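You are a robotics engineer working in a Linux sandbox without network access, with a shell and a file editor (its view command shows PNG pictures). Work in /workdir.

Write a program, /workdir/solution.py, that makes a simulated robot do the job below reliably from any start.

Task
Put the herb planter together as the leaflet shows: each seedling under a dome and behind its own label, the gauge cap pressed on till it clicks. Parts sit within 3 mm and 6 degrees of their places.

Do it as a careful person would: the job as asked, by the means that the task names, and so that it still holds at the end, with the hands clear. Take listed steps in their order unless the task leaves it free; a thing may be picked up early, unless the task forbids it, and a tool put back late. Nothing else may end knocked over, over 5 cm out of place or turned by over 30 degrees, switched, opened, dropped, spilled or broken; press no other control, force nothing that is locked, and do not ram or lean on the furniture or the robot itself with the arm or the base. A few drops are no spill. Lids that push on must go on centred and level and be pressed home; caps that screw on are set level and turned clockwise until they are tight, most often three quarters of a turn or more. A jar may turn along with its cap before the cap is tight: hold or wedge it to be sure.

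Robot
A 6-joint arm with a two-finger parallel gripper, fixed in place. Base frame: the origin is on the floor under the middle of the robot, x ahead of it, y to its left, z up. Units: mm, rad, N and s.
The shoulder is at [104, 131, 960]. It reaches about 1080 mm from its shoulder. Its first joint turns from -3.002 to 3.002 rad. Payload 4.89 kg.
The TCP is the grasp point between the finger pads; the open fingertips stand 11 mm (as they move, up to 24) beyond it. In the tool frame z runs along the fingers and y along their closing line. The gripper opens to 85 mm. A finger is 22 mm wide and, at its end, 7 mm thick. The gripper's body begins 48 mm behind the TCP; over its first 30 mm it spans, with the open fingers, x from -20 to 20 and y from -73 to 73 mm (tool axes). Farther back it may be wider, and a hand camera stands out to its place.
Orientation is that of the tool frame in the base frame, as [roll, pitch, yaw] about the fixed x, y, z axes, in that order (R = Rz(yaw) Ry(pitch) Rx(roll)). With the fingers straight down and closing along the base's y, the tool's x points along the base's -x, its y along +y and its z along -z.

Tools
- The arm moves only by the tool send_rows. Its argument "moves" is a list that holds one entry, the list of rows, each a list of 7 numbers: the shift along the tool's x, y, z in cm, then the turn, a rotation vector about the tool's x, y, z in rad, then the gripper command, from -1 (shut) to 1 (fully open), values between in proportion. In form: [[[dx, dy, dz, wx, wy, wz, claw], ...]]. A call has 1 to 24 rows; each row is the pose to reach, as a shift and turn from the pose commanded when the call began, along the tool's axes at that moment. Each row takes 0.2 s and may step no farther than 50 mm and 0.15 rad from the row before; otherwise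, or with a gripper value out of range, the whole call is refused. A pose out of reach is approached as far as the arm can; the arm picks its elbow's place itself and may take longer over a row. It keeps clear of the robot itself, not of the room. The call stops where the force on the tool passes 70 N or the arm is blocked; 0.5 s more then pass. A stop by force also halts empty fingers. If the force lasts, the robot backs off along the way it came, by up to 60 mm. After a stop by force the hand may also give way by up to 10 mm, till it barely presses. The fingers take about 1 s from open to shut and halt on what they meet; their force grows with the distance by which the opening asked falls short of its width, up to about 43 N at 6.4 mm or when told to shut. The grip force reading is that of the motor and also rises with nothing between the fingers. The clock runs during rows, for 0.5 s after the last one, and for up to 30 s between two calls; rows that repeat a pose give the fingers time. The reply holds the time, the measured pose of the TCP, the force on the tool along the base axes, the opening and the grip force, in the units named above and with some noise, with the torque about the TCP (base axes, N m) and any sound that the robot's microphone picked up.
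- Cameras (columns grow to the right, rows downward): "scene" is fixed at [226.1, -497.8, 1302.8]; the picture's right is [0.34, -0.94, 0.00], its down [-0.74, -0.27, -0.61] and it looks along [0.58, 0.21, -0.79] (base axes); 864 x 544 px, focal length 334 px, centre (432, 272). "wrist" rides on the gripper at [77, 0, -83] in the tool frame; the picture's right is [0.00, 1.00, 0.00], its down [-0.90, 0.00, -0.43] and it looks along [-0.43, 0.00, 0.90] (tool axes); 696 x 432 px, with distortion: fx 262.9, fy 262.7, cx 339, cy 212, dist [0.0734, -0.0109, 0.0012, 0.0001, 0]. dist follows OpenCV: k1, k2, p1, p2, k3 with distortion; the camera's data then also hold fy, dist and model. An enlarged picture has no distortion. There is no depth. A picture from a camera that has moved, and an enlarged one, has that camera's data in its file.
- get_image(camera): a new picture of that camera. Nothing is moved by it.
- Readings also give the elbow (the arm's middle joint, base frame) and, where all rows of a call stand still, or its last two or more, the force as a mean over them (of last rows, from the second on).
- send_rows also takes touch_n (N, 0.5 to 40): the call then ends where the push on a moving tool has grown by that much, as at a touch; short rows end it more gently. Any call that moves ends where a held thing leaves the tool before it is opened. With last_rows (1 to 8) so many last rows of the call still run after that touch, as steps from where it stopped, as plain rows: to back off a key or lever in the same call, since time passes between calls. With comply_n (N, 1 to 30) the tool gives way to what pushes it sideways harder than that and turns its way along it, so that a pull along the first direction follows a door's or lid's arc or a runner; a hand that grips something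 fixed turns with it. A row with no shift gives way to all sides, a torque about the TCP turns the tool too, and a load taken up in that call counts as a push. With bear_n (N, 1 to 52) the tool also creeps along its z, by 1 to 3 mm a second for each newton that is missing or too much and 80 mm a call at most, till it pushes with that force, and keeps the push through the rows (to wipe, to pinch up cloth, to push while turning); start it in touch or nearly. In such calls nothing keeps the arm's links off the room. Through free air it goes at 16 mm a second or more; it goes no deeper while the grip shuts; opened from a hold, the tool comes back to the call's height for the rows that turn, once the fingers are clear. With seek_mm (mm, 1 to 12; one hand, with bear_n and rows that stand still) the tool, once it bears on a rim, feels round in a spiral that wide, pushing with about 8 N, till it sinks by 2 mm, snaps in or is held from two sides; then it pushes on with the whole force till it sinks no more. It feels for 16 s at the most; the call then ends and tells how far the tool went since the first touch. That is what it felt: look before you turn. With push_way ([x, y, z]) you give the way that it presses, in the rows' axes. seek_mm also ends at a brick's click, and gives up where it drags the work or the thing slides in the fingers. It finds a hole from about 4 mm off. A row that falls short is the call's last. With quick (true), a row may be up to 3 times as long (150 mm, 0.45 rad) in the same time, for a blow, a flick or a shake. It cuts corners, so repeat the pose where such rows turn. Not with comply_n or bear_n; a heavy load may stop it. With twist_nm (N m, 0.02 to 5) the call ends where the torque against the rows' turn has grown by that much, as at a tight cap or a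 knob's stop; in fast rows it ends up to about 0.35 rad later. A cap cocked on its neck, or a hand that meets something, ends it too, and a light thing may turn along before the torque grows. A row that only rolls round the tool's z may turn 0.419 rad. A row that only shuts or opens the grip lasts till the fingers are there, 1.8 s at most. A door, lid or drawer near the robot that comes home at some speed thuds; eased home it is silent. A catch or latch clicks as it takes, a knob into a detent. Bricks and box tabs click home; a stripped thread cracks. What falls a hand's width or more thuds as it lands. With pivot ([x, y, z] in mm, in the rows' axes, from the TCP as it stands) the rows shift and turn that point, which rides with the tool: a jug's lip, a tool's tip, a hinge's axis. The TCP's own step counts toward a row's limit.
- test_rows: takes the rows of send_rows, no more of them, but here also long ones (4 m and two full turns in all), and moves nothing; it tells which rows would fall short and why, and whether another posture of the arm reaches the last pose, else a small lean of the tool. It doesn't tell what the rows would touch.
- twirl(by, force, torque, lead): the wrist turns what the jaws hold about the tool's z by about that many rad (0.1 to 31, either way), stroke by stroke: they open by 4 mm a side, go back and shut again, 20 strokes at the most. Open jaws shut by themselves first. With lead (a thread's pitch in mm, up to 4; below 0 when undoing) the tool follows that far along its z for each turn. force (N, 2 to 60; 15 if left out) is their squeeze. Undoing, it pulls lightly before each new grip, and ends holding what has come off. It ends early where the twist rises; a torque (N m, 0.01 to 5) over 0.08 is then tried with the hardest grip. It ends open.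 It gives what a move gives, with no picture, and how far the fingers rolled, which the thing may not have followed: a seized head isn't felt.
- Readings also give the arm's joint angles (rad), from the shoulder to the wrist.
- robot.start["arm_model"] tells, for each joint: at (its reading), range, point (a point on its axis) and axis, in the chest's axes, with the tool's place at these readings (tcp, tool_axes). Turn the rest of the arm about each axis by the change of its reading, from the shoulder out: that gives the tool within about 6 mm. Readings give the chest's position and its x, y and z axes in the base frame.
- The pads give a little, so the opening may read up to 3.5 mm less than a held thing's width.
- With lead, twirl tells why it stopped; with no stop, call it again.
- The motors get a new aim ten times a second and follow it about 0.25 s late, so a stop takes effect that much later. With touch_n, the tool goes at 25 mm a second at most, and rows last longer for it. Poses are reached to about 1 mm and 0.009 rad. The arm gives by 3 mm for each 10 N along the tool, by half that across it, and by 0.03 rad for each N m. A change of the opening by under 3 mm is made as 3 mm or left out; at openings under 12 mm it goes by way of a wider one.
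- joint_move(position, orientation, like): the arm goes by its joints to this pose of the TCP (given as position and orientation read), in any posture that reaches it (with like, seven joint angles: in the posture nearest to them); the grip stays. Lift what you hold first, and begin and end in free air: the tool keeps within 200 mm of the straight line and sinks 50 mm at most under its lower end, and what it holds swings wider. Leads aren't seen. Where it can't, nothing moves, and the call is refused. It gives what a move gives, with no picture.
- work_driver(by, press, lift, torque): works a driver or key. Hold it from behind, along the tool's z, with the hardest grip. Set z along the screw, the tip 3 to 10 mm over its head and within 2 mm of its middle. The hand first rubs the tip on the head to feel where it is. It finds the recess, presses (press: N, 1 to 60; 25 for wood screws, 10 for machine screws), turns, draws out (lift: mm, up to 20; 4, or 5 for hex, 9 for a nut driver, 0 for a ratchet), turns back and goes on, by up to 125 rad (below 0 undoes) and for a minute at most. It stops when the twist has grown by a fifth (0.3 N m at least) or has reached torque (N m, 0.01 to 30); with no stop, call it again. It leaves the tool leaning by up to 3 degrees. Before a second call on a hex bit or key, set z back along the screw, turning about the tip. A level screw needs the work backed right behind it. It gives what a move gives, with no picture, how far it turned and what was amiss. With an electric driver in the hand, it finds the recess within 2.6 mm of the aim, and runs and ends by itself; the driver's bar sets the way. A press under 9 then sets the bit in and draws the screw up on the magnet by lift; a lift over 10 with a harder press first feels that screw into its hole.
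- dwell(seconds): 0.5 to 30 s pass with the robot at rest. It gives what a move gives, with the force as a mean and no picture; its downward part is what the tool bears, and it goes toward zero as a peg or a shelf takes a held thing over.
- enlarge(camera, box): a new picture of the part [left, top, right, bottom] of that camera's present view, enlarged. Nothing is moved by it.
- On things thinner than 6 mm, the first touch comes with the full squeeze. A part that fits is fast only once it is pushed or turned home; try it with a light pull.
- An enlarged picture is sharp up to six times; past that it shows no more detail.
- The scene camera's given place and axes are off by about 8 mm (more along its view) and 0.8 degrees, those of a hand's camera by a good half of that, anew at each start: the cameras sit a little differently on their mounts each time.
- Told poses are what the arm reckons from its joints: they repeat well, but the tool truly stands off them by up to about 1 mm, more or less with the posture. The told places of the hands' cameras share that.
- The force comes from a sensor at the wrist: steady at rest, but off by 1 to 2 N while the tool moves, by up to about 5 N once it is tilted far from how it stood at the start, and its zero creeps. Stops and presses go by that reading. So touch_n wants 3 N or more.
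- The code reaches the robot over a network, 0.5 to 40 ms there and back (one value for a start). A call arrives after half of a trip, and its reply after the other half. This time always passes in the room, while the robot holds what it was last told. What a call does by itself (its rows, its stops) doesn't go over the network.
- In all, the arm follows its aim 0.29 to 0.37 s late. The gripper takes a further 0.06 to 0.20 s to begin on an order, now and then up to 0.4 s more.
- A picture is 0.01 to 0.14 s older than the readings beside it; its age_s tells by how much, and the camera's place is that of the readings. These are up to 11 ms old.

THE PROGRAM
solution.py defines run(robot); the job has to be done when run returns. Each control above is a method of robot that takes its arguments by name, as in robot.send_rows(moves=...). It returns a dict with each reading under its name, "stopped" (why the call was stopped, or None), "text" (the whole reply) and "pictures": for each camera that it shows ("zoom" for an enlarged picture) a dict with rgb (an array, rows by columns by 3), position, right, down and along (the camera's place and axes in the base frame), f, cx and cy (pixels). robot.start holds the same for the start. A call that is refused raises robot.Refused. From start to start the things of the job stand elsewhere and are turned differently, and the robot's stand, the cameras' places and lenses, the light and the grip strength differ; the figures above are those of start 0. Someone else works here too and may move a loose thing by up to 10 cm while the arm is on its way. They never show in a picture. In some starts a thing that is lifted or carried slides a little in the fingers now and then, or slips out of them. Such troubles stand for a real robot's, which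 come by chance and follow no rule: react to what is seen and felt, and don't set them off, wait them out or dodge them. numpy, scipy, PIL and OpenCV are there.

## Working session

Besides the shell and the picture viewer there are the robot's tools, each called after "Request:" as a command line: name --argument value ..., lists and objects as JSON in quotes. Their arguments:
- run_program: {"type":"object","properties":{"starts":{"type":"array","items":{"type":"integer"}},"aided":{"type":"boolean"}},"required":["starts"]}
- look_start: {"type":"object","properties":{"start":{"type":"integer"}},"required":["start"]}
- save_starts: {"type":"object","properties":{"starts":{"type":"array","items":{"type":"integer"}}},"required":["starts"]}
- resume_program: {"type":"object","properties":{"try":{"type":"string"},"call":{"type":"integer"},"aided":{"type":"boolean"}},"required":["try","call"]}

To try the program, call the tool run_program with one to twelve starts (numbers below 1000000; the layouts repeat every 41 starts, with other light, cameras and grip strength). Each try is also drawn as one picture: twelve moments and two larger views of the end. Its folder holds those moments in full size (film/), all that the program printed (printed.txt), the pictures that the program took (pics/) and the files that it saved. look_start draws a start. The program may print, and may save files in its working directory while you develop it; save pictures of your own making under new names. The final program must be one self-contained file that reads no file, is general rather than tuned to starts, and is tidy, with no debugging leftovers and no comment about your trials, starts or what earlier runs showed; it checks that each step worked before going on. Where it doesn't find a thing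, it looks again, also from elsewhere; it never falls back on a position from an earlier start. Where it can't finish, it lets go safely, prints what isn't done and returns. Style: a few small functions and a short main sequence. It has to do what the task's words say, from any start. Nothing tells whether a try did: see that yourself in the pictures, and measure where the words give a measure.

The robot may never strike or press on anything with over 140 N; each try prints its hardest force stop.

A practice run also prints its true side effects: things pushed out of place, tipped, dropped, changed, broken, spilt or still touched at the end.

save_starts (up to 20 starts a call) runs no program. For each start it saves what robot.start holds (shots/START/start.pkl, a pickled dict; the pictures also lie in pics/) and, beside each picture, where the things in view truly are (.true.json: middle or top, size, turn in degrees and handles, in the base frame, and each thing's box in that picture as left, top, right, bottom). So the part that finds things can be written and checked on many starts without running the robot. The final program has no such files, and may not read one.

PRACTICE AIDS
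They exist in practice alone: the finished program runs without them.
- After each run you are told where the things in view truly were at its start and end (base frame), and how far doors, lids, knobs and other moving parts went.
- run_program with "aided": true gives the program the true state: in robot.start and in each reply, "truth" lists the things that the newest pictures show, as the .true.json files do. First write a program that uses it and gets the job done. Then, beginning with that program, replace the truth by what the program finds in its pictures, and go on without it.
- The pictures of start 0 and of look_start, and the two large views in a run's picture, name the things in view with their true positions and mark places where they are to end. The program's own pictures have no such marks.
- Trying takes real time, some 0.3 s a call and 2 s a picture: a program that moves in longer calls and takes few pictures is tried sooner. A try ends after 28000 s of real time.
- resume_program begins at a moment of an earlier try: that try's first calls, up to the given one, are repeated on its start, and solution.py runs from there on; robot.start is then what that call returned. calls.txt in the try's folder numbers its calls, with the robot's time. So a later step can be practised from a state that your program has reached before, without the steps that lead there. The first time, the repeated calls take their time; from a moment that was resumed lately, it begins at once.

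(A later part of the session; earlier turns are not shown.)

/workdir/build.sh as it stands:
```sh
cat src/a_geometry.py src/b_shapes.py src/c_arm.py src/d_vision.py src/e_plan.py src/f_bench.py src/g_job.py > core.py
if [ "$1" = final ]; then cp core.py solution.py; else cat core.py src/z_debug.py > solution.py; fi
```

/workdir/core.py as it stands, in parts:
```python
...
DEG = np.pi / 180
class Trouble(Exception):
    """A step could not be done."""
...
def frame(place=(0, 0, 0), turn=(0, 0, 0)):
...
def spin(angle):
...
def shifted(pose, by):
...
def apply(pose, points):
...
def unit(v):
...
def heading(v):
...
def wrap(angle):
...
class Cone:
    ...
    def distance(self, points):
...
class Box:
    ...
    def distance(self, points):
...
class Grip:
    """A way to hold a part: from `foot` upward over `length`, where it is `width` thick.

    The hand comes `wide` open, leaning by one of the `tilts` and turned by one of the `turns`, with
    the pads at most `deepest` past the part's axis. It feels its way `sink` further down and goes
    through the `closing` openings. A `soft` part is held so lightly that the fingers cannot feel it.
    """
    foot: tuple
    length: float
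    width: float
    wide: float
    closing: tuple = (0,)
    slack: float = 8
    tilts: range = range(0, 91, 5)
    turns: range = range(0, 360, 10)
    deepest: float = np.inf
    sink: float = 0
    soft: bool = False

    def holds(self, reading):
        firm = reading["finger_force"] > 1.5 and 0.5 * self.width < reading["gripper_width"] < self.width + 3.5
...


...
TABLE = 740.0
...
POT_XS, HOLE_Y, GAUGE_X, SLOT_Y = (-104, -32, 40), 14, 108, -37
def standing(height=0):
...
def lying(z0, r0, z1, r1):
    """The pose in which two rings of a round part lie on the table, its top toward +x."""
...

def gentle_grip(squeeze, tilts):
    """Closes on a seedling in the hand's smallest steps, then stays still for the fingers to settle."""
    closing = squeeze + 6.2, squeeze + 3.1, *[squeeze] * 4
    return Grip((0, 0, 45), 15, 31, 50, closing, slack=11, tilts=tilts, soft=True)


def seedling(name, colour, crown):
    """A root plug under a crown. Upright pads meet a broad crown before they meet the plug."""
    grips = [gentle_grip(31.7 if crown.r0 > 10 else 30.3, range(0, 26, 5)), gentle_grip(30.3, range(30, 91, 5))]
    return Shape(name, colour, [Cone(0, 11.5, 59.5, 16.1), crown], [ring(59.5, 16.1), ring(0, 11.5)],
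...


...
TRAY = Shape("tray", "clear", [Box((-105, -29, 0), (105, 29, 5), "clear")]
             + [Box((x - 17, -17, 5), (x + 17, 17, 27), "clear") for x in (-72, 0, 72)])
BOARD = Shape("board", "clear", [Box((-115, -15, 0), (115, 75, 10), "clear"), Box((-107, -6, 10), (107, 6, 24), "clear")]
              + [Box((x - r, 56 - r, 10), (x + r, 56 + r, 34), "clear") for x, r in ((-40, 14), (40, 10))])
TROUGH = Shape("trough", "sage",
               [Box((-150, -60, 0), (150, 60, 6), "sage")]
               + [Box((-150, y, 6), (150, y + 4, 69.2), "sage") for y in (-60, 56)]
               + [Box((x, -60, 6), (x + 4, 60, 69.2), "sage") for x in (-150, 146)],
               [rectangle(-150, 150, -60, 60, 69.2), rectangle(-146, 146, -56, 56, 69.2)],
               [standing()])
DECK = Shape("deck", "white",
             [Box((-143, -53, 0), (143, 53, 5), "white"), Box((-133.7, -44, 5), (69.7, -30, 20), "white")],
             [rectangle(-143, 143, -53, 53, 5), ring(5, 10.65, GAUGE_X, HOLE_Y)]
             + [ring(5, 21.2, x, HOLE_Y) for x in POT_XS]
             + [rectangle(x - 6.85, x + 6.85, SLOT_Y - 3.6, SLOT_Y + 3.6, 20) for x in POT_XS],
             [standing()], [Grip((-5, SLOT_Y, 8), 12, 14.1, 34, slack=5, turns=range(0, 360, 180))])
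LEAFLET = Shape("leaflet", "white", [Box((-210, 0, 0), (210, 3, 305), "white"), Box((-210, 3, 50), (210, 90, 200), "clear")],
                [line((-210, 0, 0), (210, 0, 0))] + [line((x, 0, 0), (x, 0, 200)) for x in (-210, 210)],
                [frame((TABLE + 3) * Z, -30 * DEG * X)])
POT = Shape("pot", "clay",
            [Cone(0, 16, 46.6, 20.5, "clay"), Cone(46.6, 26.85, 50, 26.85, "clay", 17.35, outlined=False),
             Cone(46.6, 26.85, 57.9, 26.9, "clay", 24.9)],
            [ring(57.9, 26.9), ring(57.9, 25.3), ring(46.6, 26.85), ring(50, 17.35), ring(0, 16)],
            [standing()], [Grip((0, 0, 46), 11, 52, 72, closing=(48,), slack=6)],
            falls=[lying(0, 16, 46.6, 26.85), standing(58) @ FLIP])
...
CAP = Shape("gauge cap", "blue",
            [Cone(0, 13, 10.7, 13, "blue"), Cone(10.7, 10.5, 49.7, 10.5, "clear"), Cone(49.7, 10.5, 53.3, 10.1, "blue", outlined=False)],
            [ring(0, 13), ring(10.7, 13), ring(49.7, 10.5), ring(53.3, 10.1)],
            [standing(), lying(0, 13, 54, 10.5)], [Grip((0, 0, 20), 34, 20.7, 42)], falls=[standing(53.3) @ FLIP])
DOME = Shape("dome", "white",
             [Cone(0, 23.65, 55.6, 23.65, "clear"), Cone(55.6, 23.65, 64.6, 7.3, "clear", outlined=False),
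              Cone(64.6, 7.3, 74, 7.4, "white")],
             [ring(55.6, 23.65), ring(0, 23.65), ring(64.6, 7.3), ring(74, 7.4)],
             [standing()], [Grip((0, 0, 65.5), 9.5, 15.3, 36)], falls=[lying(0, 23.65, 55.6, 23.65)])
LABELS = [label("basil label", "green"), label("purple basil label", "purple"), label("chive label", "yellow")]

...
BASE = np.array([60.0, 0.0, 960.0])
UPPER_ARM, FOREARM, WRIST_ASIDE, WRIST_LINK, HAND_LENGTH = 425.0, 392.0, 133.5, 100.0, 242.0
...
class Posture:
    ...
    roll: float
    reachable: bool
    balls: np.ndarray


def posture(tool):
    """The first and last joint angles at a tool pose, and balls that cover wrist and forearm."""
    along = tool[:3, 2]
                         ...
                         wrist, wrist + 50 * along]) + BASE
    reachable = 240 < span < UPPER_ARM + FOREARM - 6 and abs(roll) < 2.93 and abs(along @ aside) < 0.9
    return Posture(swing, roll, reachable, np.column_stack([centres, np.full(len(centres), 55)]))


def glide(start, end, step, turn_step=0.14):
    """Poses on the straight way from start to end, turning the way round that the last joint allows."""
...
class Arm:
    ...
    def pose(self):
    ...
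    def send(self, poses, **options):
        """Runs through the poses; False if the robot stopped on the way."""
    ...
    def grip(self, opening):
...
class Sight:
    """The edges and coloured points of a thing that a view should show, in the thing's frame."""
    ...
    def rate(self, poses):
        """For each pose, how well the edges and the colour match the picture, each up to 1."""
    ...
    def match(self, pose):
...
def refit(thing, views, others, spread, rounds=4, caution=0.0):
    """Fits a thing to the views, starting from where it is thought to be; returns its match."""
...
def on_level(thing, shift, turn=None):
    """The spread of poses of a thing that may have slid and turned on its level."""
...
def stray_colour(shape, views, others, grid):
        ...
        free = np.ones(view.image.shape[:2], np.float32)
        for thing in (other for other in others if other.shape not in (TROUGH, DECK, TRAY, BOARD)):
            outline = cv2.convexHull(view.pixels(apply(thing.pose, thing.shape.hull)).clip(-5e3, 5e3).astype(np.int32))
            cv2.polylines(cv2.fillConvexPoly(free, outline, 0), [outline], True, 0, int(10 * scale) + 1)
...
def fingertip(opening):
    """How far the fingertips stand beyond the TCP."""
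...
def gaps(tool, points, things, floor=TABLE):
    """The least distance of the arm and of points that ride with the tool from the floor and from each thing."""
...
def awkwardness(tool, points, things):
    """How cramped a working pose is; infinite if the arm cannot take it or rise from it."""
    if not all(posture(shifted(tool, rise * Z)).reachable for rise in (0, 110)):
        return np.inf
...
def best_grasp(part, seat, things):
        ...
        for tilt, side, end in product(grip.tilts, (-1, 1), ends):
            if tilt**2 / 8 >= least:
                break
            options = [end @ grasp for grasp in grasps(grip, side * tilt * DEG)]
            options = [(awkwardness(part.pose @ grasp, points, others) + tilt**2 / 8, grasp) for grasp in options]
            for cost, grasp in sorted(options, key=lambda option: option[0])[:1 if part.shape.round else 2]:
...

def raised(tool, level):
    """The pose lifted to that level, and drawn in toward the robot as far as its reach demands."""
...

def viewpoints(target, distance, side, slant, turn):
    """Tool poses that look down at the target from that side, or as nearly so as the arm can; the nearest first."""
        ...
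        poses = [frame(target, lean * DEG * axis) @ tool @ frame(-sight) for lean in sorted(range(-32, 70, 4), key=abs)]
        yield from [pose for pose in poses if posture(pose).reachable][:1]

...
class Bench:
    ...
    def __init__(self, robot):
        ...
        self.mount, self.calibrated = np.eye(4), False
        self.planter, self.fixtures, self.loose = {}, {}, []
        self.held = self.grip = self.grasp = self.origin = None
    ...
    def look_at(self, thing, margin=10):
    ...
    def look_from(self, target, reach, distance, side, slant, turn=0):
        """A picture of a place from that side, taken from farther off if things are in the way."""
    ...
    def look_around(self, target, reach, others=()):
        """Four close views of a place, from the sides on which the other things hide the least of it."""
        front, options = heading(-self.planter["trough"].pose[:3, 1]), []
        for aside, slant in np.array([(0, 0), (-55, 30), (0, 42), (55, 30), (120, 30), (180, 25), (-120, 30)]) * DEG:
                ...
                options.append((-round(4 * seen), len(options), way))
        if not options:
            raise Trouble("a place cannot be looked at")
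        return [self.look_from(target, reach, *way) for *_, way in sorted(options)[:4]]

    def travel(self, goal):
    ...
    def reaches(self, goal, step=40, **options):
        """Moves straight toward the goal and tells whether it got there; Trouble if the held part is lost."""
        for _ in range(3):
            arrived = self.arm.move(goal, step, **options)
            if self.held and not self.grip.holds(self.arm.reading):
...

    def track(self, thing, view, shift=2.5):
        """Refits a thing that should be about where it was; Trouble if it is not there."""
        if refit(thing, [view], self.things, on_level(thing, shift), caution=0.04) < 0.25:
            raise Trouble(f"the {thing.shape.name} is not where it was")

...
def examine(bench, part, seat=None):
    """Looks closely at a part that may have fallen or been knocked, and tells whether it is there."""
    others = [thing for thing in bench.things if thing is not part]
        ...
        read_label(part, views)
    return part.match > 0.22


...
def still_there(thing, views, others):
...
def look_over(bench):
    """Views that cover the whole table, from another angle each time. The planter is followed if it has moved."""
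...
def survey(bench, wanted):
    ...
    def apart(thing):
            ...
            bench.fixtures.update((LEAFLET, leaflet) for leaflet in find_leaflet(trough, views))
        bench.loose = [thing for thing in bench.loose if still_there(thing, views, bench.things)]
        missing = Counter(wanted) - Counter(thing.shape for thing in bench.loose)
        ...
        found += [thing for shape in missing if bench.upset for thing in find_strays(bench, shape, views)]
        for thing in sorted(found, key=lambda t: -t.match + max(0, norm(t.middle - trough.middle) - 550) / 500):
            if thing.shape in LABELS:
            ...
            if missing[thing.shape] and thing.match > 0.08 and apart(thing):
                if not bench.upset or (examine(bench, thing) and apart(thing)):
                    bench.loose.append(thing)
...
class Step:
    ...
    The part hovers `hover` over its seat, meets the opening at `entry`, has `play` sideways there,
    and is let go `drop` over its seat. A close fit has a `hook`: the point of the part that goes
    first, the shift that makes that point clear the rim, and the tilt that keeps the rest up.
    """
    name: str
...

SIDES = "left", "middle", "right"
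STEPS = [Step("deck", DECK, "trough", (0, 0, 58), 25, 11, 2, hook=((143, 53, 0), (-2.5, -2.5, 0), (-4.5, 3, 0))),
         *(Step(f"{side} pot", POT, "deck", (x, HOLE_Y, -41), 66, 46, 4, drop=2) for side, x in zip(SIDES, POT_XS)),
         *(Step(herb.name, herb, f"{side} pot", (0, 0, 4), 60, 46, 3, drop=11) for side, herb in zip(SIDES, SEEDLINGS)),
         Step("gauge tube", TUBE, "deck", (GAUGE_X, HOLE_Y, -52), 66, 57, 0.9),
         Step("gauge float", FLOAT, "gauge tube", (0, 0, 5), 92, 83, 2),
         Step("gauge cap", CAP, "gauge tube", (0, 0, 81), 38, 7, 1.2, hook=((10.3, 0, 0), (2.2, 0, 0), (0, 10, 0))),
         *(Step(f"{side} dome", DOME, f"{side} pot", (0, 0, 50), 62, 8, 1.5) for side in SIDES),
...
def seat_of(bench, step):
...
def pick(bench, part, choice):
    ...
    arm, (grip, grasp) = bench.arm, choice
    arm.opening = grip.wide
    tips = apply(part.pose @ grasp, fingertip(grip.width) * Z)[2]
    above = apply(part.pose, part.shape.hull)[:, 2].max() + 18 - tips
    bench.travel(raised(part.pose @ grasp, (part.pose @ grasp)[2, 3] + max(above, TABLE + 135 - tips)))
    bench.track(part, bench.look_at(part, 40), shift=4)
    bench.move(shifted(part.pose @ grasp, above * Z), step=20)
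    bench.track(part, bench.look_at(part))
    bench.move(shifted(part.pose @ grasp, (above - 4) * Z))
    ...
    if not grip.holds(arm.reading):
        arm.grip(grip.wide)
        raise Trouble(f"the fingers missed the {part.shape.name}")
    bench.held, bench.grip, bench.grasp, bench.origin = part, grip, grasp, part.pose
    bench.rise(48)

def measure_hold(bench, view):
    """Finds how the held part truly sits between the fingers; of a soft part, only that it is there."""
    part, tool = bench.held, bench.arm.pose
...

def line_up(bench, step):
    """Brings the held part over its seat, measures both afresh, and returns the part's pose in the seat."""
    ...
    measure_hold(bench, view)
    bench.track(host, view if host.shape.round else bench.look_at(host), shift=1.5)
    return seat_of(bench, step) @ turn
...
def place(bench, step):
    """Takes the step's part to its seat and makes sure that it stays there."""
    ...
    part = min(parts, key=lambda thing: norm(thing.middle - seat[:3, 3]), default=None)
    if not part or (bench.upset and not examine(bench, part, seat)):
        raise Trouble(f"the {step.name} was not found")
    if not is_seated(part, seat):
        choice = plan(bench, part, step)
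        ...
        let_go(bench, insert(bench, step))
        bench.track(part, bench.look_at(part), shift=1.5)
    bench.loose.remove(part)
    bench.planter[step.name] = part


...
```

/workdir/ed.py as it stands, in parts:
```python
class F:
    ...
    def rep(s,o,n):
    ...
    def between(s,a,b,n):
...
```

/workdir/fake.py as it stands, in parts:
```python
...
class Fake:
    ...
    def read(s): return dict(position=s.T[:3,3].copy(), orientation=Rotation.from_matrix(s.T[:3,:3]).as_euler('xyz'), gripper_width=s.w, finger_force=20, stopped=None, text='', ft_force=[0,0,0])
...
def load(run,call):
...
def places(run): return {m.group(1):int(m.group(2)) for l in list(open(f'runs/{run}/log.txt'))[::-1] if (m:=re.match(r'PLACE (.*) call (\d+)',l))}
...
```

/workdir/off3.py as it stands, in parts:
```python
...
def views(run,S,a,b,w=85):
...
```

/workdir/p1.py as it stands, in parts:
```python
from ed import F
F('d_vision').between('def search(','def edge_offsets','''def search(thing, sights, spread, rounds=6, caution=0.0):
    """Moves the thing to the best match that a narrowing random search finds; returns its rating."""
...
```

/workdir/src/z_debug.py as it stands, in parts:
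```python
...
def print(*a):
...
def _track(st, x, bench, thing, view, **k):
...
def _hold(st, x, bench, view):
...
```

```bash
cd /workdir; cat src/z_debug.py; cat fake.py; cat drops.py; cat rec.sh; cat ed.py
```

```text
# ---- practice only
import time, pickle, traceback
np.set_printoptions(precision=1, suppress=True, linewidth=200)
_print = print
def print(*a):
    with open('log.txt', 'a') as _f: _print(*a, file=_f)
    if str(a[0]).startswith(('Stopped', 'Traceback', 'Not done', 'The ')): _print('[%d]' % _C[0], *a)
_N = [0]; _T = []
def _true(t):
    c = [o for o in _T if 'centre' in o and t.shape.name.split()[-1] == o['name'].split()[-1]]
    if not c: return ''
    o = min(c, key=lambda o: norm(np.array(o['centre']) - t.middle))
    return 'ERR %s %.1f tilt %s' % ((t.middle - o['centre'])[:2], t.pose[2, 3] - o['foot_top_z'][0], o['tilt'])
def _draw(view, things, others, name):
    im = np.clip(view.image, 0, 255).astype(np.uint8).copy()
    for t in things:
        for u, v in view.pixels(apply(t.pose, Sight(t, view, others).edges[:, 0])):
            if abs(u) < 5000 and abs(v) < 5000: cv2.circle(im, (int(round(u)), int(round(v))), 1, (255, 0, 255), -1)
    _N[0] += 1; cv2.imwrite('d%03d_%s.jpg' % (_N[0], name.replace(' ', '_')), im[..., ::-1])
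def _wrap(owner, name, after):
    old = getattr(owner, name) if not isinstance(owner, dict) else owner[name]
    def new(*a, **k):
        pre = after(None, None, *a, **k); t0 = time.time()
        try: r = old(*a, **k)
        except Trouble as e:
            after('err', (pre, e, time.time() - t0), *a, **k); raise
        after('ok', (pre, r, time.time() - t0), *a, **k); return r
    if isinstance(owner, dict): owner[name] = new
    else: setattr(owner, name, new)
def _track(st, x, bench, thing, view, **k):
    if st is None: return thing.pose
    print('   track', thing.shape.name, thing.pose[:3, 3], '%.2f' % (heading(thing.pose[:3, 0]) / DEG) * (not thing.shape.round), 'moved', (thing.pose - x[0])[:3, 3], 'm%.2f' % thing.match, '#%d' % (_N[0] + 1), '' if st == 'ok' else 'FAIL', _true(thing))
    _draw(view, [thing], bench.things, thing.shape.name)
_wrap(Bench, 'track', _track)
def _hold(st, x, bench, view):
    if st is None: return bench.held.pose
    d = bench.held.pose @ inv(x[0]); R = bench.arm.pose[:3, :3]
    print('   hold foot(tool)', np.round(np.ravel(Sight(bench.held, view, []).rate(bench.held.pose[None])) * 100) if bench.grip.soft else '', (bench.held.pose - x[0])[:3, 3] @ R, 'turn', turn_of(d) @ R / DEG, 'm%.2f' % bench.held.match, 'w', bench.arm.width, '#%d' % (_N[0] + 1), '' if st == 'ok' else 'FAIL', _true(bench.held))
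    _draw(view, [bench.held], [], 'held')
_wrap(globals(), 'measure_hold', _hold)
def _survey(st, x, bench, *a):
    if st is None: return
    print('survey %.0fs' % x[2], 'mount', bench.mount[:3, 3], turn_of(bench.mount) * 1000)
    for t in bench.loose + [bench.planter['trough']]: print('  >', t.shape.name, t.middle, round(heading(t.pose[:3, 0]) / DEG, 1), 'lying' * bool(t.pose[2, 2] < .8), '%.2f' % t.match)
_wrap(globals(), 'survey', _survey)
def _place(st, x, bench, step):
    if st is None:
        print('PLACE', step.name, 'call', _C[0], 't', bench.arm.reading['time_s']); _save(bench); _H[0] = step.name; _B[0] = bench
_wrap(globals(), 'place', _place)
def _pick(st, x, bench, part, choice):
    if st == 'ok': print('   tilt %.0f roll %.2f w %.1f f %.1f' % (np.arctan2(bench.grasp[2, 0], -bench.grasp[2, 2]) / DEG, posture(bench.arm.pose).roll, bench.arm.width, bench.arm.reading['finger_force']))
_wrap(globals(), 'pick', _pick)
def _press(st, x, bench):
    if st: print('PRESS', st, bench.arm.clicked, 'call', _C[0])
_wrap(globals(), 'press_cap', _press)
def _inspect(st, x, bench):
    if st is None: _save(bench); print('INSPECT call', _C[0]); return
    for s in STEPS[10:]:
        p = bench.planter.get(s.name)
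        if p is not None:
            off = inv(seat_of(bench, s)) @ p.pose; print('   ', s.name, apply(off, p.shape.middle) - p.shape.middle, turn_of(off) / DEG, '%.2f' % p.match)
    for p in bench.loose: print('    OUT', p.shape.name, p.pose[:3, 3], turn_of(p.pose) / DEG, '%.2f' % p.match)
_wrap(globals(), 'inspect', _inspect)
def _insert(st, x, bench, step):
    if st is None: print('  INSERT call', _C[0]); return
    if st == 'ok': print('   in at', (bench.arm.pose @ inv(bench.grasp) - x[1])[:3, 3], 'seat', x[1][:3, 3], bench.arm.reading['ft_force'])
    else: print('   TROUBLE', x[1])
_wrap(globals(), 'insert', _insert)
_V = []
def _around(st, x, bench, *a):
    if st == 'ok': _V[:] = x[1]
_wrap(Bench, 'look_around', _around)
def _examine(st, x, bench, part, seat=None):
    if st is None: return part.middle, part.match
    print('   examine', part.shape.name, x[0][0], 'm%.2f ->' % x[0][1], part.middle, 'tilt %.0f' % (np.arccos(np.clip(part.pose[2, 2], -1, 1)) / DEG), 'm%.2f' % part.match, '#%d' % (_N[0] + 1), '%.0fs' % x[2], _true(part))
    if st != 'ok': return
    ims = []
    for v in _V:
        im = np.clip(v.image, 0, 255).astype(np.uint8).copy()
        for u, w in v.pixels(apply(part.pose, Sight(part, v, bench.things).edges[:, 0])):
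            if abs(u) < 5000 and abs(w) < 5000: cv2.circle(im, (int(round(u)), int(round(w))), 1, (255, 0, 255), -1)
        ims.append(cv2.resize(im, (696, 432)))
    _N[0] += 1; cv2.imwrite('d%03d_exam_%s.jpg' % (_N[0], part.shape.name.replace(' ', '_')), np.vstack([np.hstack(ims[:2]), np.hstack(ims[2:])])[..., ::-1])
_wrap(globals(), 'examine', _examine)
def _strays(st, x, bench, shape, views):
    if st is None: _save(bench)
    if st == 'ok': print('   strays', shape.name, 'call', _C[0], '%.0fs' % x[2], ' '.join('%s/%.2f' % (t.middle.round(), t.match) for t in x[1]))
_wrap(globals(), 'find_strays', _strays)
def _about(st, x, bench, part, step):
    if st is None: print('  TURN ABOUT', part.shape.name)
_wrap(globals(), 'turn_about', _about)
_DROPS = {}; _D = dict(way=0, on=None); _B = [None]
def _inject(k):
    """Opens the hand in mid-carry, as a slip would."""
    b = _B[0]
    if b is None or not b.held: _D['way'] = 0; return False
    if not _DROPS.get(_H[0]): return False
    rows = k['moves'][0]; last = np.zeros(3)
    for i, row in enumerate(rows):
        _D['way'] += 10 * norm(np.array(row[:3]) - last); last = np.array(row[:3])
        if _D['way'] > _DROPS[_H[0]][0]:
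            for r in rows[i:]: r[6] = min(1, r[6] + 0.35)
            print('      DROP injected', _H[0], _DROPS[_H[0]].pop(0), 'call', _C[0]); _DROPS['_fresh'] = True
            if len(rows) < 24: rows += [list(rows[-1])] * min(3, 24 - len(rows))
            return True
_C = [0]; _H = ['']; _SEEN = set()
class _Robot:
    def __init__(s, r): s.r = r; s.start = r.start; s.Refused = r.Refused
    def __getattr__(s, n):
        def f(**k):
            if n == 'send_rows': _inject(k)
            _C[0] += 1; r = getattr(s.r, n)(**k)
            if r['stopped']: print('      [%d] stop:' % _C[0], str(r['stopped']).replace('the force on the tool changed by as much', 'touch').replace('stopped in ', '')[:40], np.array(r['position']), r['ft_force'], r['gripper_width'])
            if r.get('truth'):
                _T[:] = r['truth']
                for o in _T:
                    if o.get('tilt', 0) > 8 and n == 'enlarge' and o['name'] != _H[0] and 'leaflet' not in o['name']:
                        key = (o['name'], tuple(np.round(np.array(o['centre']) / 8)))
                        if key not in _SEEN: _SEEN.add(key); print('      TILTED', o['name'], o['centre'], o['tilt'], o['yaw'], o['foot_top_z'])
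            for l in r['text'].split('\n'):
                if 'sound' in l or 'heard' in l: print('      [%d]' % _C[0], l)
            return r
        return f
_SKIP = dict(on=False, fails=Counter(), gone=set())
def _withdraw(st, x, bench):
    if st is None or not _SKIP['on']: return
    if _DROPS.get('_fresh'): _DROPS['_fresh'] = False; _SKIP['fails'][_H[0]] = 0; return
    _SKIP['fails'][_H[0]] += 1
    if _SKIP['fails'][_H[0]] >= 2 and _H[0] != 'deck' and steps_left(bench):
        for s in steps_left(bench):
            if s.name == _H[0] or s.host in _SKIP['gone']:
                print('Stopped: SKIP', s.name); _SKIP['gone'].add(s.name); bench.planter[s.name] = Thing(s.shape, shifted(seat_of(bench, s), -300 * Z))
                if s.shape is CAP: bench.arm.clicked = True
        globals()['inspect'] = lambda b: None
_wrap(globals(), 'withdraw', _withdraw)
_SH = {v.name: v for v in [TROUGH, DECK, LEAFLET, TRAY, BOARD, POT, TUBE, FLOAT, CAP, DOME] + SEEDLINGS + LABELS}
def _save(bench):
    L = lambda ts: [(t.shape.name, t.pose.tolist(), float(t.match)) for t in ts]
    open('state_%d.txt' % _C[0], 'w').write(repr(dict(call=_C[0], mount=bench.mount.tolist(), lens=bench.lens.tolist(), clicked=bench.arm.clicked, planter=dict(zip(bench.planter, L(bench.planter.values()))), fixtures=L(bench.fixtures.values()), upset=bench.upset, loose=L(bench.loose), aim=bench.arm.aim.tolist(), opening=float(bench.arm.opening),
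        camera={k: np.array(bench.camera[k]).tolist() for k in ('dist', 'f', 'cx', 'cy')})))
def _load(robot, S):
    b = Bench.__new__(Bench); b.robot, b.arm = robot, Arm(robot); b.camera = dict(S['camera'], rgb=np.zeros((432, 696, 3))); b.lens, b.mount = np.array(S['lens']), np.array(S['mount'])
    L = lambda ts: [Thing(_SH[n], np.array(p), m) for n, p, m in ts]
    P = S['planter'] if isinstance(S['planter'], dict) else dict(zip(['trough'] + [s.name for s in STEPS], S['planter'])); b.calibrated = True; b.arm.clicked = S.get('clicked', False); b.angles = cycle(np.array([(25, 10), (-25, 28), (0, 20)]) * DEG)
    b.planter, b.fixtures, b.loose = dict(zip(P, L(P.values()))), {t.shape: t for t in L(S['fixtures'])}, L(S['loose']); b.fixtures.update((t.shape, t) for t in find_stands(b)); b.upset = S.get('upset', False); b.held = b.grasp = None; b.arm.aim, b.arm.opening = np.array(S['aim']), S['opening']; _C[0] = S['call']
    return b
_STATE = None
_run = run
def run(robot):
    global Bench, survey
    try:
        if _STATE is not None:
            b = _load(_Robot(robot), _STATE); Bench = lambda r: b; real = survey
            def survey(*a): globals()['survey'] = real
        _run(_Robot(robot))
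    except Exception: print(traceback.format_exc()[:10] + traceback.format_exc()[-500:])
import core, sys, glob, re, time, traceback
from off3 import *
np.set_printoptions(precision=1, suppress=True, linewidth=200)
class Fake:
    class Refused(Exception): pass
    def __init__(s, aim, b): s.T=aim.copy(); s.b=b; s.w=85; s.start=s.read(); s.n=0
    def read(s): return dict(position=s.T[:3,3].copy(), orientation=Rotation.from_matrix(s.T[:3,:3]).as_euler('xyz'), gripper_width=s.w, finger_force=20, stopped=None, text='', ft_force=[0,0,0])
    def send_rows(s, moves, **k):
        r=moves[0][-1]; s.T=s.T@frame(np.array(r[:3])*10, r[3:6]); s.w=(r[6]+1)*42.5; s.n+=1
        return s.read()
Grip.holds=lambda s,r: True
Bench.look=lambda *a,**k: None
Bench.track=lambda *a,**k: None
core.measure_hold=lambda *a,**k: None
LOG=[]
def settle(bench, part, seat=None):
    return True
core.examine=settle
def load(run,call):
    S=state(run,call); b=Bench.__new__(Bench); b.robot=Fake(np.array(S['aim']),b); b.arm=Arm(b.robot); b.lens=np.array(S['lens'])
    b.planter,b.fixtures,b.loose=S['planter'],{t.shape:t for t in S['fixtures']},S['loose']; b.held=b.grasp=None; b.upset=False
    return b
def places(run): return {m.group(1):int(m.group(2)) for l in list(open(f'runs/{run}/log.txt'))[::-1] if (m:=re.match(r'PLACE (.*) call (\d+)',l))}
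if __name__=='__main__':
    for run,call in (('048_start16',212),('048_start16',516)):
        b=load(run,call); step=[s for s in STEPS if s.name=={212:'right pot',516:'gauge float'}[call]][0]
        try: place(b,step); print('ok')
        except Trouble as e:
            tb=traceback.extract_tb(sys.exc_info()[2]); print(e,[(t.name,t.line[:70]) for t in tb[1:]]); print(b.arm.aim)
# usage: python drops.py "{start: {step: [distances]}}"  -> practice build with injected drops
import pickle,sys,os
os.system('sh build.sh')
plan=eval(sys.argv[1]); out={}
for s,d in plan.items():
    p=pickle.load(open(f'shots/{s}/start.pkl','rb'))['pictures']['scene']['position']
    out[tuple(round(float(x)) for x in p)]=d
open('solution.py','a').write(f'''
_run2 = run
def run(robot):
    _DROPS.update({out!r}.get(tuple(round(float(x)) for x in robot.start['pictures']['scene']['position']), {{}}))
    _SKIP['on'] = True; _run2(robot)
''')
grep -E "DROP|Stopped|examine|strays|TURN|TILTED|OUT|FAIL|TROUBLE|Traceback|Error|heard: thud" runs/$1/log.txt | grep -vE "TILTED planter deck .* 30 |TILTED gauge cap .*752.0. 94" | sed 's/  */ /g' | cut -c1-${3:-190} | head -${2:-14}
class F:
    def __init__(s,n): s.n='/workdir/src/'+n+'.py'; s.s=open(s.n).read()
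    def rep(s,o,n):
        assert s.s.count(o)==1,(s.s.count(o),o); s.s=s.s.replace(o,n); s.save(); return s
    def between(s,a,b,n):
        i=s.s.index(a); j=s.s.index(b,i) if b else len(s.s); s.s=s.s[:i]+n+s.s[j:]; s.save(); return s
    def save(s): open(s.n,'w').write(s.s)
```

```bash
cd /workdir; cat tmp/e1.py; grep -n -A12 "def tip_in" tmp/src_v6/g_job.py; cat off3.py | head -40; cat exp.sh res.sh; ls runs | tail -20
```

```text
def run(robot):
  try:
    b=_load(_Robot(robot),_STATE); b.upset=False; step=[s for s in STEPS if s.shape is CAP][0]; _H[0]=step.name
    part=[t for t in b.loose if t.shape is CAP][0]
    pick(b,part,plan(b,part,step)); arm=b.arm
    towards=spin(heading(b.grasp[:3,0]))
    # (shift mm, up mm, tilt deg)
    V={'a16':[(0,3,0),(2,2,16),(2,-3,16),(-3.5,-4,16),(-3.5,-4,8),(-3,-4,0)],
       'b13':[(0,3,0),(2.2,2,13),(2.2,-2.5,13),(-4,-3.5,13),(-4,-4,6),(-3.5,-4,0)]}
    rng=np.random.default_rng(1)
    for k in range(32):
        if k%2==0: seat=line_up(b,step); b.move(shifted(seat,(step.hover-2)*Z)@b.grasp)
        else: b.move(shifted(seat,12*Z)@b.grasp,step=5)
        name=list(V)[k//2%2]
        off=rng.uniform(.8,2.0)*spin(rng.uniform(0,6.3))[:3,0]; aim=shifted(seat,off)
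        h=lower(b,aim,3); G=seat@towards
        def now():
            p=inv(G)@arm.pose@inv(b.grasp)@towards; e=apply(p,10.3*X)-10.3*X; f=np.array(arm.reading['ft_force'])@G[:3,:3]
            return '(%.1f %.1f %.1f|%.0f %.0f %.0f)'%(*e,*f)
        out=[now()]
        if h>4.5:
            rim=shifted(aim,h*Z); M=np.array(V[name],float); last=np.zeros(3)
            for m in M:
                ps=[rim@towards@frame(10.3*X+s*X+u*Z,t*DEG*Y)@frame(-10.3*X)@inv(towards)@b.grasp for s,u,t in np.linspace(last,m,6)[1:]]; last=m
                arm.send(ps); out.append(now())
            z=(inv(seat)@arm.pose@inv(b.grasp))[2,3]
            print('TRIAL',name,'IN ' if z<4.3 else 'out',out[0],*out[3:])
        else: print('TRIAL direct',out[0])
        if arm.clicked: print('TRIAL clicked'); break
        b.move(shifted(arm.aim@inv(b.grasp),(35 if k%2 else 12)*Z)@b.grasp,step=5)
  except Exception: print(traceback.format_exc())
117:def tip_in(bench, step, rim):
118-    """Tilts the held part, dips its low edge past the rim, draws it against the rim and rights it."""
119-    edge, aside, tilt = np.array(step.hook)
120-    towards = spin(heading(bench.grasp[:3, 0]))
121-    marks = np.array([(0, 0, 0), (1, 0.3, 1), (1, -0.3, 1), (-0.9, -0.57, 1), (-0.7, -0.65, 0)])
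122-    way = [mark for a, b in zip(marks, marks[1:]) for mark in np.linspace(a, b, 6)[1:]]
123-    moves = [frame(edge + shift * aside + up * step.entry * Z, turn * tilt * DEG) @ frame(-edge) for shift, up, turn in way]
124-    bench.arm.send([rim @ towards @ move @ inv(towards) @ bench.grasp for move in moves], touch_n=12)
125-
126-
127-def insert(bench, step):
128-    """Puts the held part into its seat, trying around the opening wherever it lands on the rim."""
129-    for spread in 1, 1.4, 2:
from core import *
import json,glob,re,time
def pic(f):
    p=json.load(open(f[:-4]+'.json'));p['rgb']=cv2.imread(f)[...,::-1];return p
SH={v.name: v for v in [TROUGH, DECK, LEAFLET, TRAY, BOARD, POT, TUBE, FLOAT, CAP, DOME] + SEEDLINGS + LABELS}
def state(run,call):
    S=eval(open(f'runs/{run}/state_{call}.txt').read());L=lambda ts:[Thing(SH[n],np.array(p),m) for n,p,m in ts]
    S['planter']=dict(zip(S['planter'],L(S['planter'].values())));S['fixtures']=L(S['fixtures']);S['loose']=L(S['loose']);return S
def views(run,S,a,b,w=85):
    fs=[f for f in sorted(glob.glob(f'runs/{run}/pics/*zoom.png')) if a<=int(f.split('/')[-1].split('_')[0])<=b]
    return [View(pic(f),np.array(S['mount']),[Thing(hand(w),camera_pose(pic(f))@inv(np.array(S['lens'])))]) for f in fs]
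def ortho(V,pose,half=(150,100),k=2.5):
    v=min(V,key=lambda v:norm(v.pixels(pose[:3,3])-np.array(v.image.shape[1::-1])*(0.5,0.35)))
    xs,ys=np.meshgrid(np.arange(-half[0],half[0],1/k),-np.arange(-half[1],half[1],1/k))
    im=cv2.remap(v.image,v.pixels(apply(pose,np.dstack([xs,ys,0*xs]))).astype(np.float32),None,cv2.INTER_CUBIC).clip(0,255).astype(np.uint8)
    for x in range(-150,151,25): cv2.line(im,(int((x+half[0])*k),0),(int((x+half[0])*k),8+8*(x%50==0)),(255,0,255))
    for y in range(-100,101,25): cv2.line(im,(0,int((half[1]-y)*k)),(8+8*(y%50==0),int((half[1]-y)*k)),(255,0,255))
    return im
sh res.sh $1 $2; cat $3 >> solution.py
sh build.sh; (echo -n "_STATE = "; cat runs/$1/state_$2.txt; echo) >> solution.py
046_start0
046_start2
046_start4
046_start6
047_start10
047_start11
047_start12
047_start13
047_start14
047_start9
048_start13
048_start14
048_start15
048_start16
048_start17
048_start9
049_start14
050_start14
051_start14
052_start14
```

```bash
cd /workdir; cp -r src tmp/src_v7; cat > tmp/ed1.py <<'EOF'
from ed import F
g=F('g_job')
g.rep('''    and is let go `drop` over its seat. A close fit has a `hook`: the point of the part that goes
    first, the shift that makes that point clear the rim, and the tilt that keeps the rest up.
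''','''    and is let go `drop` over its seat. A close fit has a `hook`: the point of the part that goes
    first, and that point's way past the rim as shifts (x, y, z) and tilts (degrees about x and y).
''')
g.rep('''SIDES = "left", "middle", "right"
''','''SIDES = "left", "middle", "right"
DECK_HOOK = (143, 53, 0), [(0, 0, 2, 0, 0), (-2.5, -2.5, 3.3, -4.5, 3), (-2.5, -2.5, -3.3, -4.5, 3),
                           (2.2, 2.2, -6.3, -4.5, 3), (1.8, 1.8, -7, 0, 0)]
CAP_HOOK = (10.3, 0, 0), [(0, 0, 3, 0, 0), (2.2, 0, 2, 0, 14), (2.2, 0, -2.7, 0, 14), (-4, 0, -3.7, 0, 14),
                          (-4, 0, -4, 0, 6), (-3.5, 0, -4, 0, 0)]
''')
g.rep("hook=((143, 53, 0), (-2.5, -2.5, 0), (-4.5, 3, 0))","hook=DECK_HOOK").rep("hook=((10.3, 0, 0), (2.2, 0, 0), (0, 10, 0))","hook=CAP_HOOK")
g.between("    edge, aside, tilt = np.array(step.hook)","def insert",'''    edge, marks = map(np.array, step.hook)
    towards = spin(heading(bench.grasp[:3, 0]) * step.shape.round)
    way = [mark for a, b in zip([0 * marks[0], *marks], marks) for mark in np.linspace(a, b, 6)[1:]]
    moves = [frame(edge + mark[:3], np.append(mark[3:], 0) * DEG) @ frame(-edge) for mark in way]
    bench.arm.send([rim @ towards @ move @ inv(towards) @ bench.grasp for move in moves], touch_n=18)


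''')
# in-hand fit
g.between("def measure_hold","def line_up",'''def measure_hold(bench, view, doubt):
    """Finds how the held part truly sits between the fingers, searching wider the greater the doubt."""
    part, tool, sway = bench.held, bench.arm.pose, bench.grip.sway + 0.04 * doubt
    lever = part.middle - apply(tool, (fingertip(bench.arm.width) - 6) * Z)
    shifts = [(1 + doubt) * tool[:3, 0], 0.3 * tool[:3, 1], 2 * Z]
    turns = [0.008 * tool[:3, 0], sway * tool[:3, 1], 0.008 * tool[:3, 2]]
    spread = np.array([[*shift, 0, 0, 0] for shift in shifts] + [[*np.cross(turn, lever), *turn] for turn in turns])
    if sway:
        refit(part, [view], [], spread, rounds=5, caution=0.04)
    if bench.grip.soft and sum(Sight(part, view, []).rate(part.pose[None]))[0] < 0.25:
        raise Trouble(f"the {part.shape.name} is not seen in the fingers")
    bench.grasp = inv(part.pose) @ tool


''')
g.rep("def line_up(bench, step):","def line_up(bench, step, doubt):").rep("    measure_hold(bench, view)\n","    measure_hold(bench, view, doubt)\n")
g.rep('''    for spread in 1, 1.4, 2:
        seat = line_up(bench, step)
''','''    for doubt, spread in enumerate((1, 1.4, 2)):
        seat = line_up(bench, step, doubt)
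''')
g.rep('''        arm.grip(grip.wide)
        raise Trouble(f"the fingers missed''','''        arm.grip(grip.wide)
        bench.missed.append(part)
        raise Trouble(f"the fingers missed''')

b=F('b_shapes')
b.rep('''    through the `closing` openings. A `soft` part is held so lightly that the fingers cannot feel it.
''','''    through the `closing` openings. The part may `sway` between the pads by about that angle, and a
    `soft` one is held so lightly that the fingers cannot feel it. A grip of higher `cost` is a second choice.
''')
b.rep('''    soft: bool = False
''','''    sway: float = 0.03
    soft: bool = False
    cost: float = 0
''')
b.rep("def gentle_grip(squeeze, tilts):","def gentle_grip(squeeze, tilts, sway):").rep("tilts=tilts, soft=True)","tilts=tilts, sway=sway, soft=True)")
b.rep("grips = [gentle_grip(31.7 if crown.r0 > 10 else 30.3, range(0, 26, 5)), gentle_grip(30.3, range(30, 91, 5))]",
      "grips = [gentle_grip(31.7 if crown.r0 > 10 else 30.3, range(0, 26, 5), 0), gentle_grip(30.3, range(30, 91, 5), 0.1)]")
b.rep('''             [standing()], [Grip((-5, SLOT_Y, 8), 12, 14.1, 34, slack=5, turns=range(0, 360, 180))])''',
'''             [standing()],
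             [Grip((-5, SLOT_Y, 8), 12, 14.1, 34, slack=5, turns=range(0, 360, 180)),
              Grip((4, HOLE_Y, 1), 9, 35.8, 56, tilts=range(0, 41, 5), turns=range(90, 360, 180), cost=300)],
             falls=[standing(53 * np.sin(lean)) @ frame(turn=side * lean * X) for lean in (0.5, 0.95) for side in (1, -1)])''')
b.rep("[Grip((0, 0, 65.5), 9.5, 15.3, 36)], falls=[lying(0, 23.65, 55.6, 23.65)])",
      "[Grip((0, 0, 65.5), 9.5, 15.3, 36)],\n             falls=[lying(0, 23.65, 55.6, 23.65), lying(55.6, 23.65, 72.5, 7.4)])")

c=F('c_arm')
c.rep("    reachable: bool\n","    spare: float\n")
c.rep('''"""The first and last joint angles at a tool pose, and balls that cover wrist and forearm."""''',
      '''"""The first and last joint angles at a tool pose, the reach to spare, and balls that cover wrist and forearm."""''')
c.rep('''    reachable = 240 < span < UPPER_ARM + FOREARM - 6 and abs(roll) < 2.93 and abs(along @ aside) < 0.9
    return Posture(swing, roll, reachable, np.column_stack([centres, np.full(len(centres), 55)]))
''','''    spare = min(span - 234, UPPER_ARM + FOREARM - span, 200 * (2.96 - abs(roll)), 200 * (0.93 - abs(along @ aside)))
    return Posture(swing, roll, spare, np.column_stack([centres, np.full(len(centres), 55)]))


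def reachable(tool, margin=6):
    return posture(tool).spare > margin
''')
e=F('e_plan')
e.rep("posture(shifted(tool, rise * Z)).reachable","reachable(shifted(tool, rise * Z))")
e.rep("if tilt**2 / 8 >= least:","if (effort := grip.cost + tilt**2 / 8) >= least:").rep("points, others) + tilt**2 / 8, grasp)","points, others) + effort, grasp)")
e.between("def raised","def viewpoints",'''def raised(tool, level, inset=0):
    """The pose lifted to that level, and drawn in toward the robot by the inset or as far as its reach demands."""
    tool = shifted(tool, max(0, level - tool[2, 3]) * Z)
    inward = unit((BASE - tool[:3, 3]) * (1, 1, 0))
    return next(filter(reachable, (shifted(tool, way * inward) for way in range(inset, 300, 10))), tool)


def route(start, goal, points, things, floor):
    """The corners of the lowest way up, across and down that keeps clear of everything."""
    def clear(a, b, height, room):
        return all(reachable(pose, 1) and gaps(pose, points, things, height).min() > room for pose in glide(a, b, 15))

    tightest = min(gaps(start, points, things).min(), gaps(goal, points, things).min(), 12) - 1
    for inset, level in product((0, 50, 120), min(start[2, 3], goal[2, 3]) + np.arange(0, 400, 20)):
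        a, b = raised(start, level, inset), raised(goal, level, inset)
        if clear(a, b, floor, 14) and clear(start, a, TABLE, tightest) and clear(b, goal, TABLE, tightest):
            return [a, b, goal]
    raise Trouble("no free way was found")


''')
e.rep("yield from [pose for pose in poses if posture(pose).reachable][:1]","yield from list(filter(reachable, poses))[:1]")
f=F('f_bench')
f.rep("self.planter, self.fixtures, self.loose = {}, {}, []","self.planter, self.fixtures, self.loose, self.missed = {}, {}, [], []")
f.rep('''        if not options:
            raise Trouble("a place cannot be looked at")
        return [self.look_from(target, reach, *way) for *_, way in sorted(options)[:4]]
''','''        for *_, way in sorted(options):
            with suppress(Trouble):
                if len(views) < 4:
                    views.append(self.look_from(target, reach, *way))
        if not views:
            raise Trouble("a place cannot be looked at")
        return views
''').rep('front, options = heading(-self.planter["trough"].pose[:3, 1]), []','front, options, views = heading(-self.planter["trough"].pose[:3, 1]), [], []')
f.rep('''        if refit(thing, [view], self.things, on_level(thing, shift), caution=0.04) < 0.25:
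''','''        enough = np.clip(0.6 * thing.match, 0.1, 0.25)
        if refit(thing, [view], self.things, on_level(thing, shift), caution=0.04) < enough:
''')
d=F('d_vision')
d.rep('''        for thing in (other for other in others if other.shape not in (TROUGH, DECK, TRAY, BOARD)):
''','''        for thing in (t for t in others if t.shape not in (TROUGH, DECK, TRAY, BOARD) or t.shape.colour == shape.colour):
''')
z=F('z_debug')
z.rep("def _hold(st, x, bench, view):","def _hold(st, x, bench, view, doubt):")
z.rep("b.held = b.grasp = None; b.arm.aim","b.held = b.grasp = None; b.missed = []; b.arm.aim")
EOF
PYTHONPATH=. python tmp/ed1.py; grep -n "\.reachable" src/*.py *.py | grep -v "^core\|^solution" | cut -c1-120 | head
```

```text
src/collect.py:8:        if posture(T).reachable: return T
```

```bash
cd /workdir; cat > tmp/ed2.py <<'EOF'
from ed import F
e=F('e_plan')
e.rep('''    tightest = min(gaps(start, points, things).min(), gaps(goal, points, things).min(), 12) - 1
''','''    at_start, at_goal = (min(12, gaps(pose, points, things).min()) - 1 for pose in (start, goal))
    going_down = max(min(at_start, at_goal), -0.5)
''').rep("clear(start, a, TABLE, tightest) and clear(b, goal, TABLE, tightest)","clear(start, a, TABLE, min(at_start, going_down)) and clear(b, goal, TABLE, going_down)")
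f=F('f_bench')
f.rep("self.loose, self.missed =","self.loose, self.tried =")
f.rep('''    def track(self, thing, view, shift=2.5):''','''    def track(self, thing, view, shift, enough=0.25):''')
f.rep('''        enough = np.clip(0.6 * thing.match, 0.1, 0.25)
''','')
f.rep('''"""Looks closely at a part that may have fallen or been knocked, and tells whether it is there."""''','''"""Looks closely at a part that may have fallen or been knocked, and returns its match."""''')
f.rep("    return part.match > 0.22\n","    return part.match\n")
f.rep('''    for _ in range(3):
        views = look_over(bench)''','''    def tries(thing):
        return sum(other.shape is thing.shape and norm(other.middle - thing.middle) < 20 for other in bench.tried)

    def promise(thing):
        return thing.match - 0.1 * tries(thing) - max(0, norm(thing.middle - trough.middle) - 550) / 500

    for enough in 0.24, 0.19, 0.14:
        views = look_over(bench)''')
f.rep("if still_there(thing, views, bench.things)]","if not tries(thing) and still_there(thing, views, bench.things)]")
f.rep("sorted(found, key=lambda t: -t.match + max(0, norm(t.middle - trough.middle) - 550) / 500)","sorted(found, key=promise, reverse=True)")
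f.rep("(examine(bench, thing) and apart(thing))","(examine(bench, thing) > enough and apart(thing))")
g=F('g_job')
g.rep("        bench.missed.append(part)\n","")
g.rep('''    arm.opening = grip.wide
''','''    arm.opening, enough = grip.wide, min(0.25, 0.6 * part.match)
''').rep("bench.track(part, bench.look_at(part, 40), shift=4)","bench.track(part, bench.look_at(part, 40), 4, enough)").rep("bench.track(part, bench.look_at(part))","bench.track(part, bench.look_at(part), 2.5, enough)")
g.rep("bench.look_at(host), shift=1.5)","bench.look_at(host), 1.5)").rep("bench.look_at(part), shift=1.5)","bench.look_at(part), 1.5)")
g.rep('''    if not part or (bench.upset and not examine(bench, part, seat)):
        raise Trouble(f"the {step.name} was not found")
''','''    if not part:
        raise Trouble(f"the {step.name} was not found")
    bench.tried.append(replace(part))
    if bench.upset and min(0.22, 0.6 * part.match) > examine(bench, part, seat):
        raise Trouble(f"the {step.name} is not where it was")
''')
g.rep('''    bench.planter[step.name] = part
''','''    bench.planter[step.name], bench.tried = part, []
''')
z=F('z_debug')
z.rep("b.missed = []","b.tried = []").rep("def _track(st, x, bench, thing, view, **k):","def _track(st, x, bench, thing, view, *a, **k):")
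EOF
PYTHONPATH=. python tmp/ed2.py; sed -i 's/b.held=b.grasp=None; b.upset=False/b.held=b.grasp=None; b.upset=False; b.tried=[]/; s/    return True$/    return 1/' fake.py; sh build.sh; PYTHONPATH=. python fake.py; cat > tmp/t1.py <<'EOF'
from fake import *
for run in ('048_start15','047_start13','048_start13'):
    try:
        P=places(run); b=load(run,P['deck'])
        t0=time.time(); place(b,STEPS[0]); print(run,'ok',b.grip.width,time.time()-t0)
    except Trouble as e: print(run,e)
EOF
PYTHONPATH=. python tmp/t1.py
```

```text
Traceback (most recent call last):
  File "/workdir/fake.py", line 1, in <module>
    import core, sys, glob, re, time, traceback
  File "/workdir/core.py", line 12, in <module>
    import cv2
ModuleNotFoundError: No module named 'cv2'
Traceback (most recent call last):
  File "/workdir/tmp/t1.py", line 1, in <module>
    from fake import *
  File "/workdir/fake.py", line 1, in <module>
    import core, sys, glob, re, time, traceback
  File "/workdir/core.py", line 12, in <module>
    import cv2
ModuleNotFoundError: No module named 'cv2'
```

```bash
cd /workdir; python fake.py; python tmp/t1.py
```

```text
ok
ok
048_start15 ok 35.8 0.42609453201293945
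047_start13 ok 14.1 0.4606928825378418
048_start13 ok 14.1 0.43804335594177246
```

```bash
cd /workdir; cat > fuzz.py <<'EOF'
from fake import *
import sys, collections
seed=int(sys.argv[1]); N=int(sys.argv[2]); only=sys.argv[3] if len(sys.argv)>3 else ''
rng=np.random.default_rng(seed)
runs=[r.split('/')[-1] for r in glob.glob('runs/04[3-6]_*') if 'INSPECT' in open(r+'/log.txt').read()]
def case(k):
    rng=np.random.default_rng([seed,k])
    while True:
        run=sorted(runs)[rng.integers(len(runs))]; P=places(run); step=STEPS[rng.integers(len(STEPS))]
        if only not in step.name: continue
        try: b=load(run,P[step.name])
        except Exception: continue
        seat=seat_of(b,step); parts=[t for t in b.loose if t.shape is step.shape]
        if not parts: continue
        part=min(parts,key=lambda t:norm(t.middle-seat[:3,3])); others=[t for t in b.things if t is not part]
        poses=[p for p in part.shape.falls if part.shape is not DECK]*2+[standing()]*(part.shape in (POT,DOME,CAP,DECK))+[p for p in part.shape.rests if p[2,2]<.5]*2
        t=rng.uniform(0,1); spot=part.middle*(1-t)+seat[:3,3]*t+rng.normal(size=3)*(70 if part.shape.round else 30)
        pose=spin(rng.uniform(0,6.283))@poses[rng.integers(len(poses))]
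        part.pose=shifted(pose,(spot-apply(pose,part.shape.middle))*(1,1,0))
        pts=apply(part.pose,part.shape.hull); gap=min(o.distance(pts).min() for o in others)
        loc=apply(inv(b.planter['trough'].pose),part.middle)
        if gap<0 or (abs(loc[0])<150 and abs(loc[1])<60): continue
        b.loose=[t for t in b.loose if t is part or t.shape is not part.shape]+[]
        b.fixtures.update({k:t for k,t in enumerate(parts) if t is not part})
        near=min(others,key=lambda o:o.distance(pts).min())
        return run,b,step,part,gap,near,loc
if __name__=='__main__':
    res=collections.defaultdict(list)
    for k in range(N):
        run,b,step,part,gap,near,loc=case(k); t0=time.time(); tilt=np.degrees(np.arccos(part.pose[2,2])); r=norm((part.middle-BASE)[:2]); hd=heading(part.pose[:3,2])-heading(part.middle-BASE)
        try: place(b,step); ok=True
        except Trouble as e:
            ok=False; print(k,run,step.name,'tilt %.0f r %.0f hd %.0f gap %.0f'%(tilt,r,wrap(hd)/DEG,gap),near.shape.name,loc[:2],str(e)[:40],'%.0fs'%(time.time()-t0),flush=True)
        res[step.name.split()[-1]].append(ok)
    print({k:'%d/%d'%(sum(v),len(v)) for k,v in res.items()})
EOF
(timeout 560 python fuzz.py 1 70 > tmp/f1.txt 2>&1 &) ; timeout 560 python fuzz.py 2 70 > tmp/f2.txt 2>&1; sleep 5; cat tmp/f1.txt tmp/f2.txt
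```

```text
0 046_start2 gauge float tilt 90 r 834 hd -167 gap 20 board [167.8 101.5] no grasp reaches the gauge float 16s
12 046_start2 gauge float tilt 90 r 799 hd 56 gap 2 trough [148.1  64.1] no grasp reaches the gauge float 9s
/workdir/core.py:1174: RuntimeWarning: invalid value encountered in arccos
  turn = np.arccos(min(1, off[2, 2])) if part.shape.round else norm(turn_of(off))
19 046_start2 chive seedling tilt 86 r 1066 hd -94 gap 18 tray [-393.6  134.1] no grasp reaches the chive seedling 2s
20 046_start2 gauge cap tilt 93 r 630 hd -132 gap 9 dome [ 267.7 -101.4] no grasp reaches the gauge cap 13s
32 046_start2 middle pot tilt 180 r 916 hd -31 gap 1 tray [-173.7   91.5] no grasp reaches the pot 6s
34 046_start0 left dome tilt 90 r 706 hd -159 gap 2 trough [-26.1  94.3] no grasp reaches the dome 27s
2 046_start0 chive label tilt 90 r 593 hd 174 gap 3 trough [178.2  10.4] no grasp reaches the chive label 3s
/workdir/core.py:1174: RuntimeWarning: invalid value encountered in arccos
  turn = np.arccos(min(1, off[2, 2])) if part.shape.round else norm(turn_of(off))
/workdir/fuzz.py:30: RuntimeWarning: invalid value encountered in arccos
  run,b,step,part,gap,near,loc=case(k); t0=time.time(); tilt=np.degrees(np.arccos(part.pose[2,2])); r=norm((part.middle-BASE)[:2]); hd=heading(part.pose[:3,2])-heading(part.middle-BASE)
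30 046_start0 gauge cap tilt 180 r 552 hd 87 gap 8 trough [170.8 -30.4] no grasp reaches the gauge cap 21s
56 046_start0 basil seedling tilt 86 r 661 hd -22 gap 23 trough [-192.2  -33.1] no grasp reaches the basil seedling 12s
62 046_start0 chive label tilt 90 r 492 hd -23 gap 16 trough [  64.1 -103.6] no grasp reaches the chive label 5s
{'seedling': '15/16', 'label': '8/10', 'dome': '16/16', 'deck': '3/3', 'pot': '19/19', 'tube': '4/4', 'cap': '1/2'}
```

```bash
cd /workdir; tail -4 tmp/f1.txt; python - <<'EOF'
from ed import F
F('g_job').rep("np.arccos(min(1, off[2, 2])) if","np.arccos(off[2, 2].clip(-1, 1)) if")
EOF
sh build.sh
```

```text
19 046_start2 chive seedling tilt 86 r 1066 hd -94 gap 18 tray [-393.6  134.1] no grasp reaches the chive seedling 2s
20 046_start2 gauge cap tilt 93 r 630 hd -132 gap 9 dome [ 267.7 -101.4] no grasp reaches the gauge cap 13s
32 046_start2 middle pot tilt 180 r 916 hd -31 gap 1 tray [-173.7   91.5] no grasp reaches the pot 6s
34 046_start0 left dome tilt 90 r 706 hd -159 gap 2 trough [-26.1  94.3] no grasp reaches the dome 27s
```

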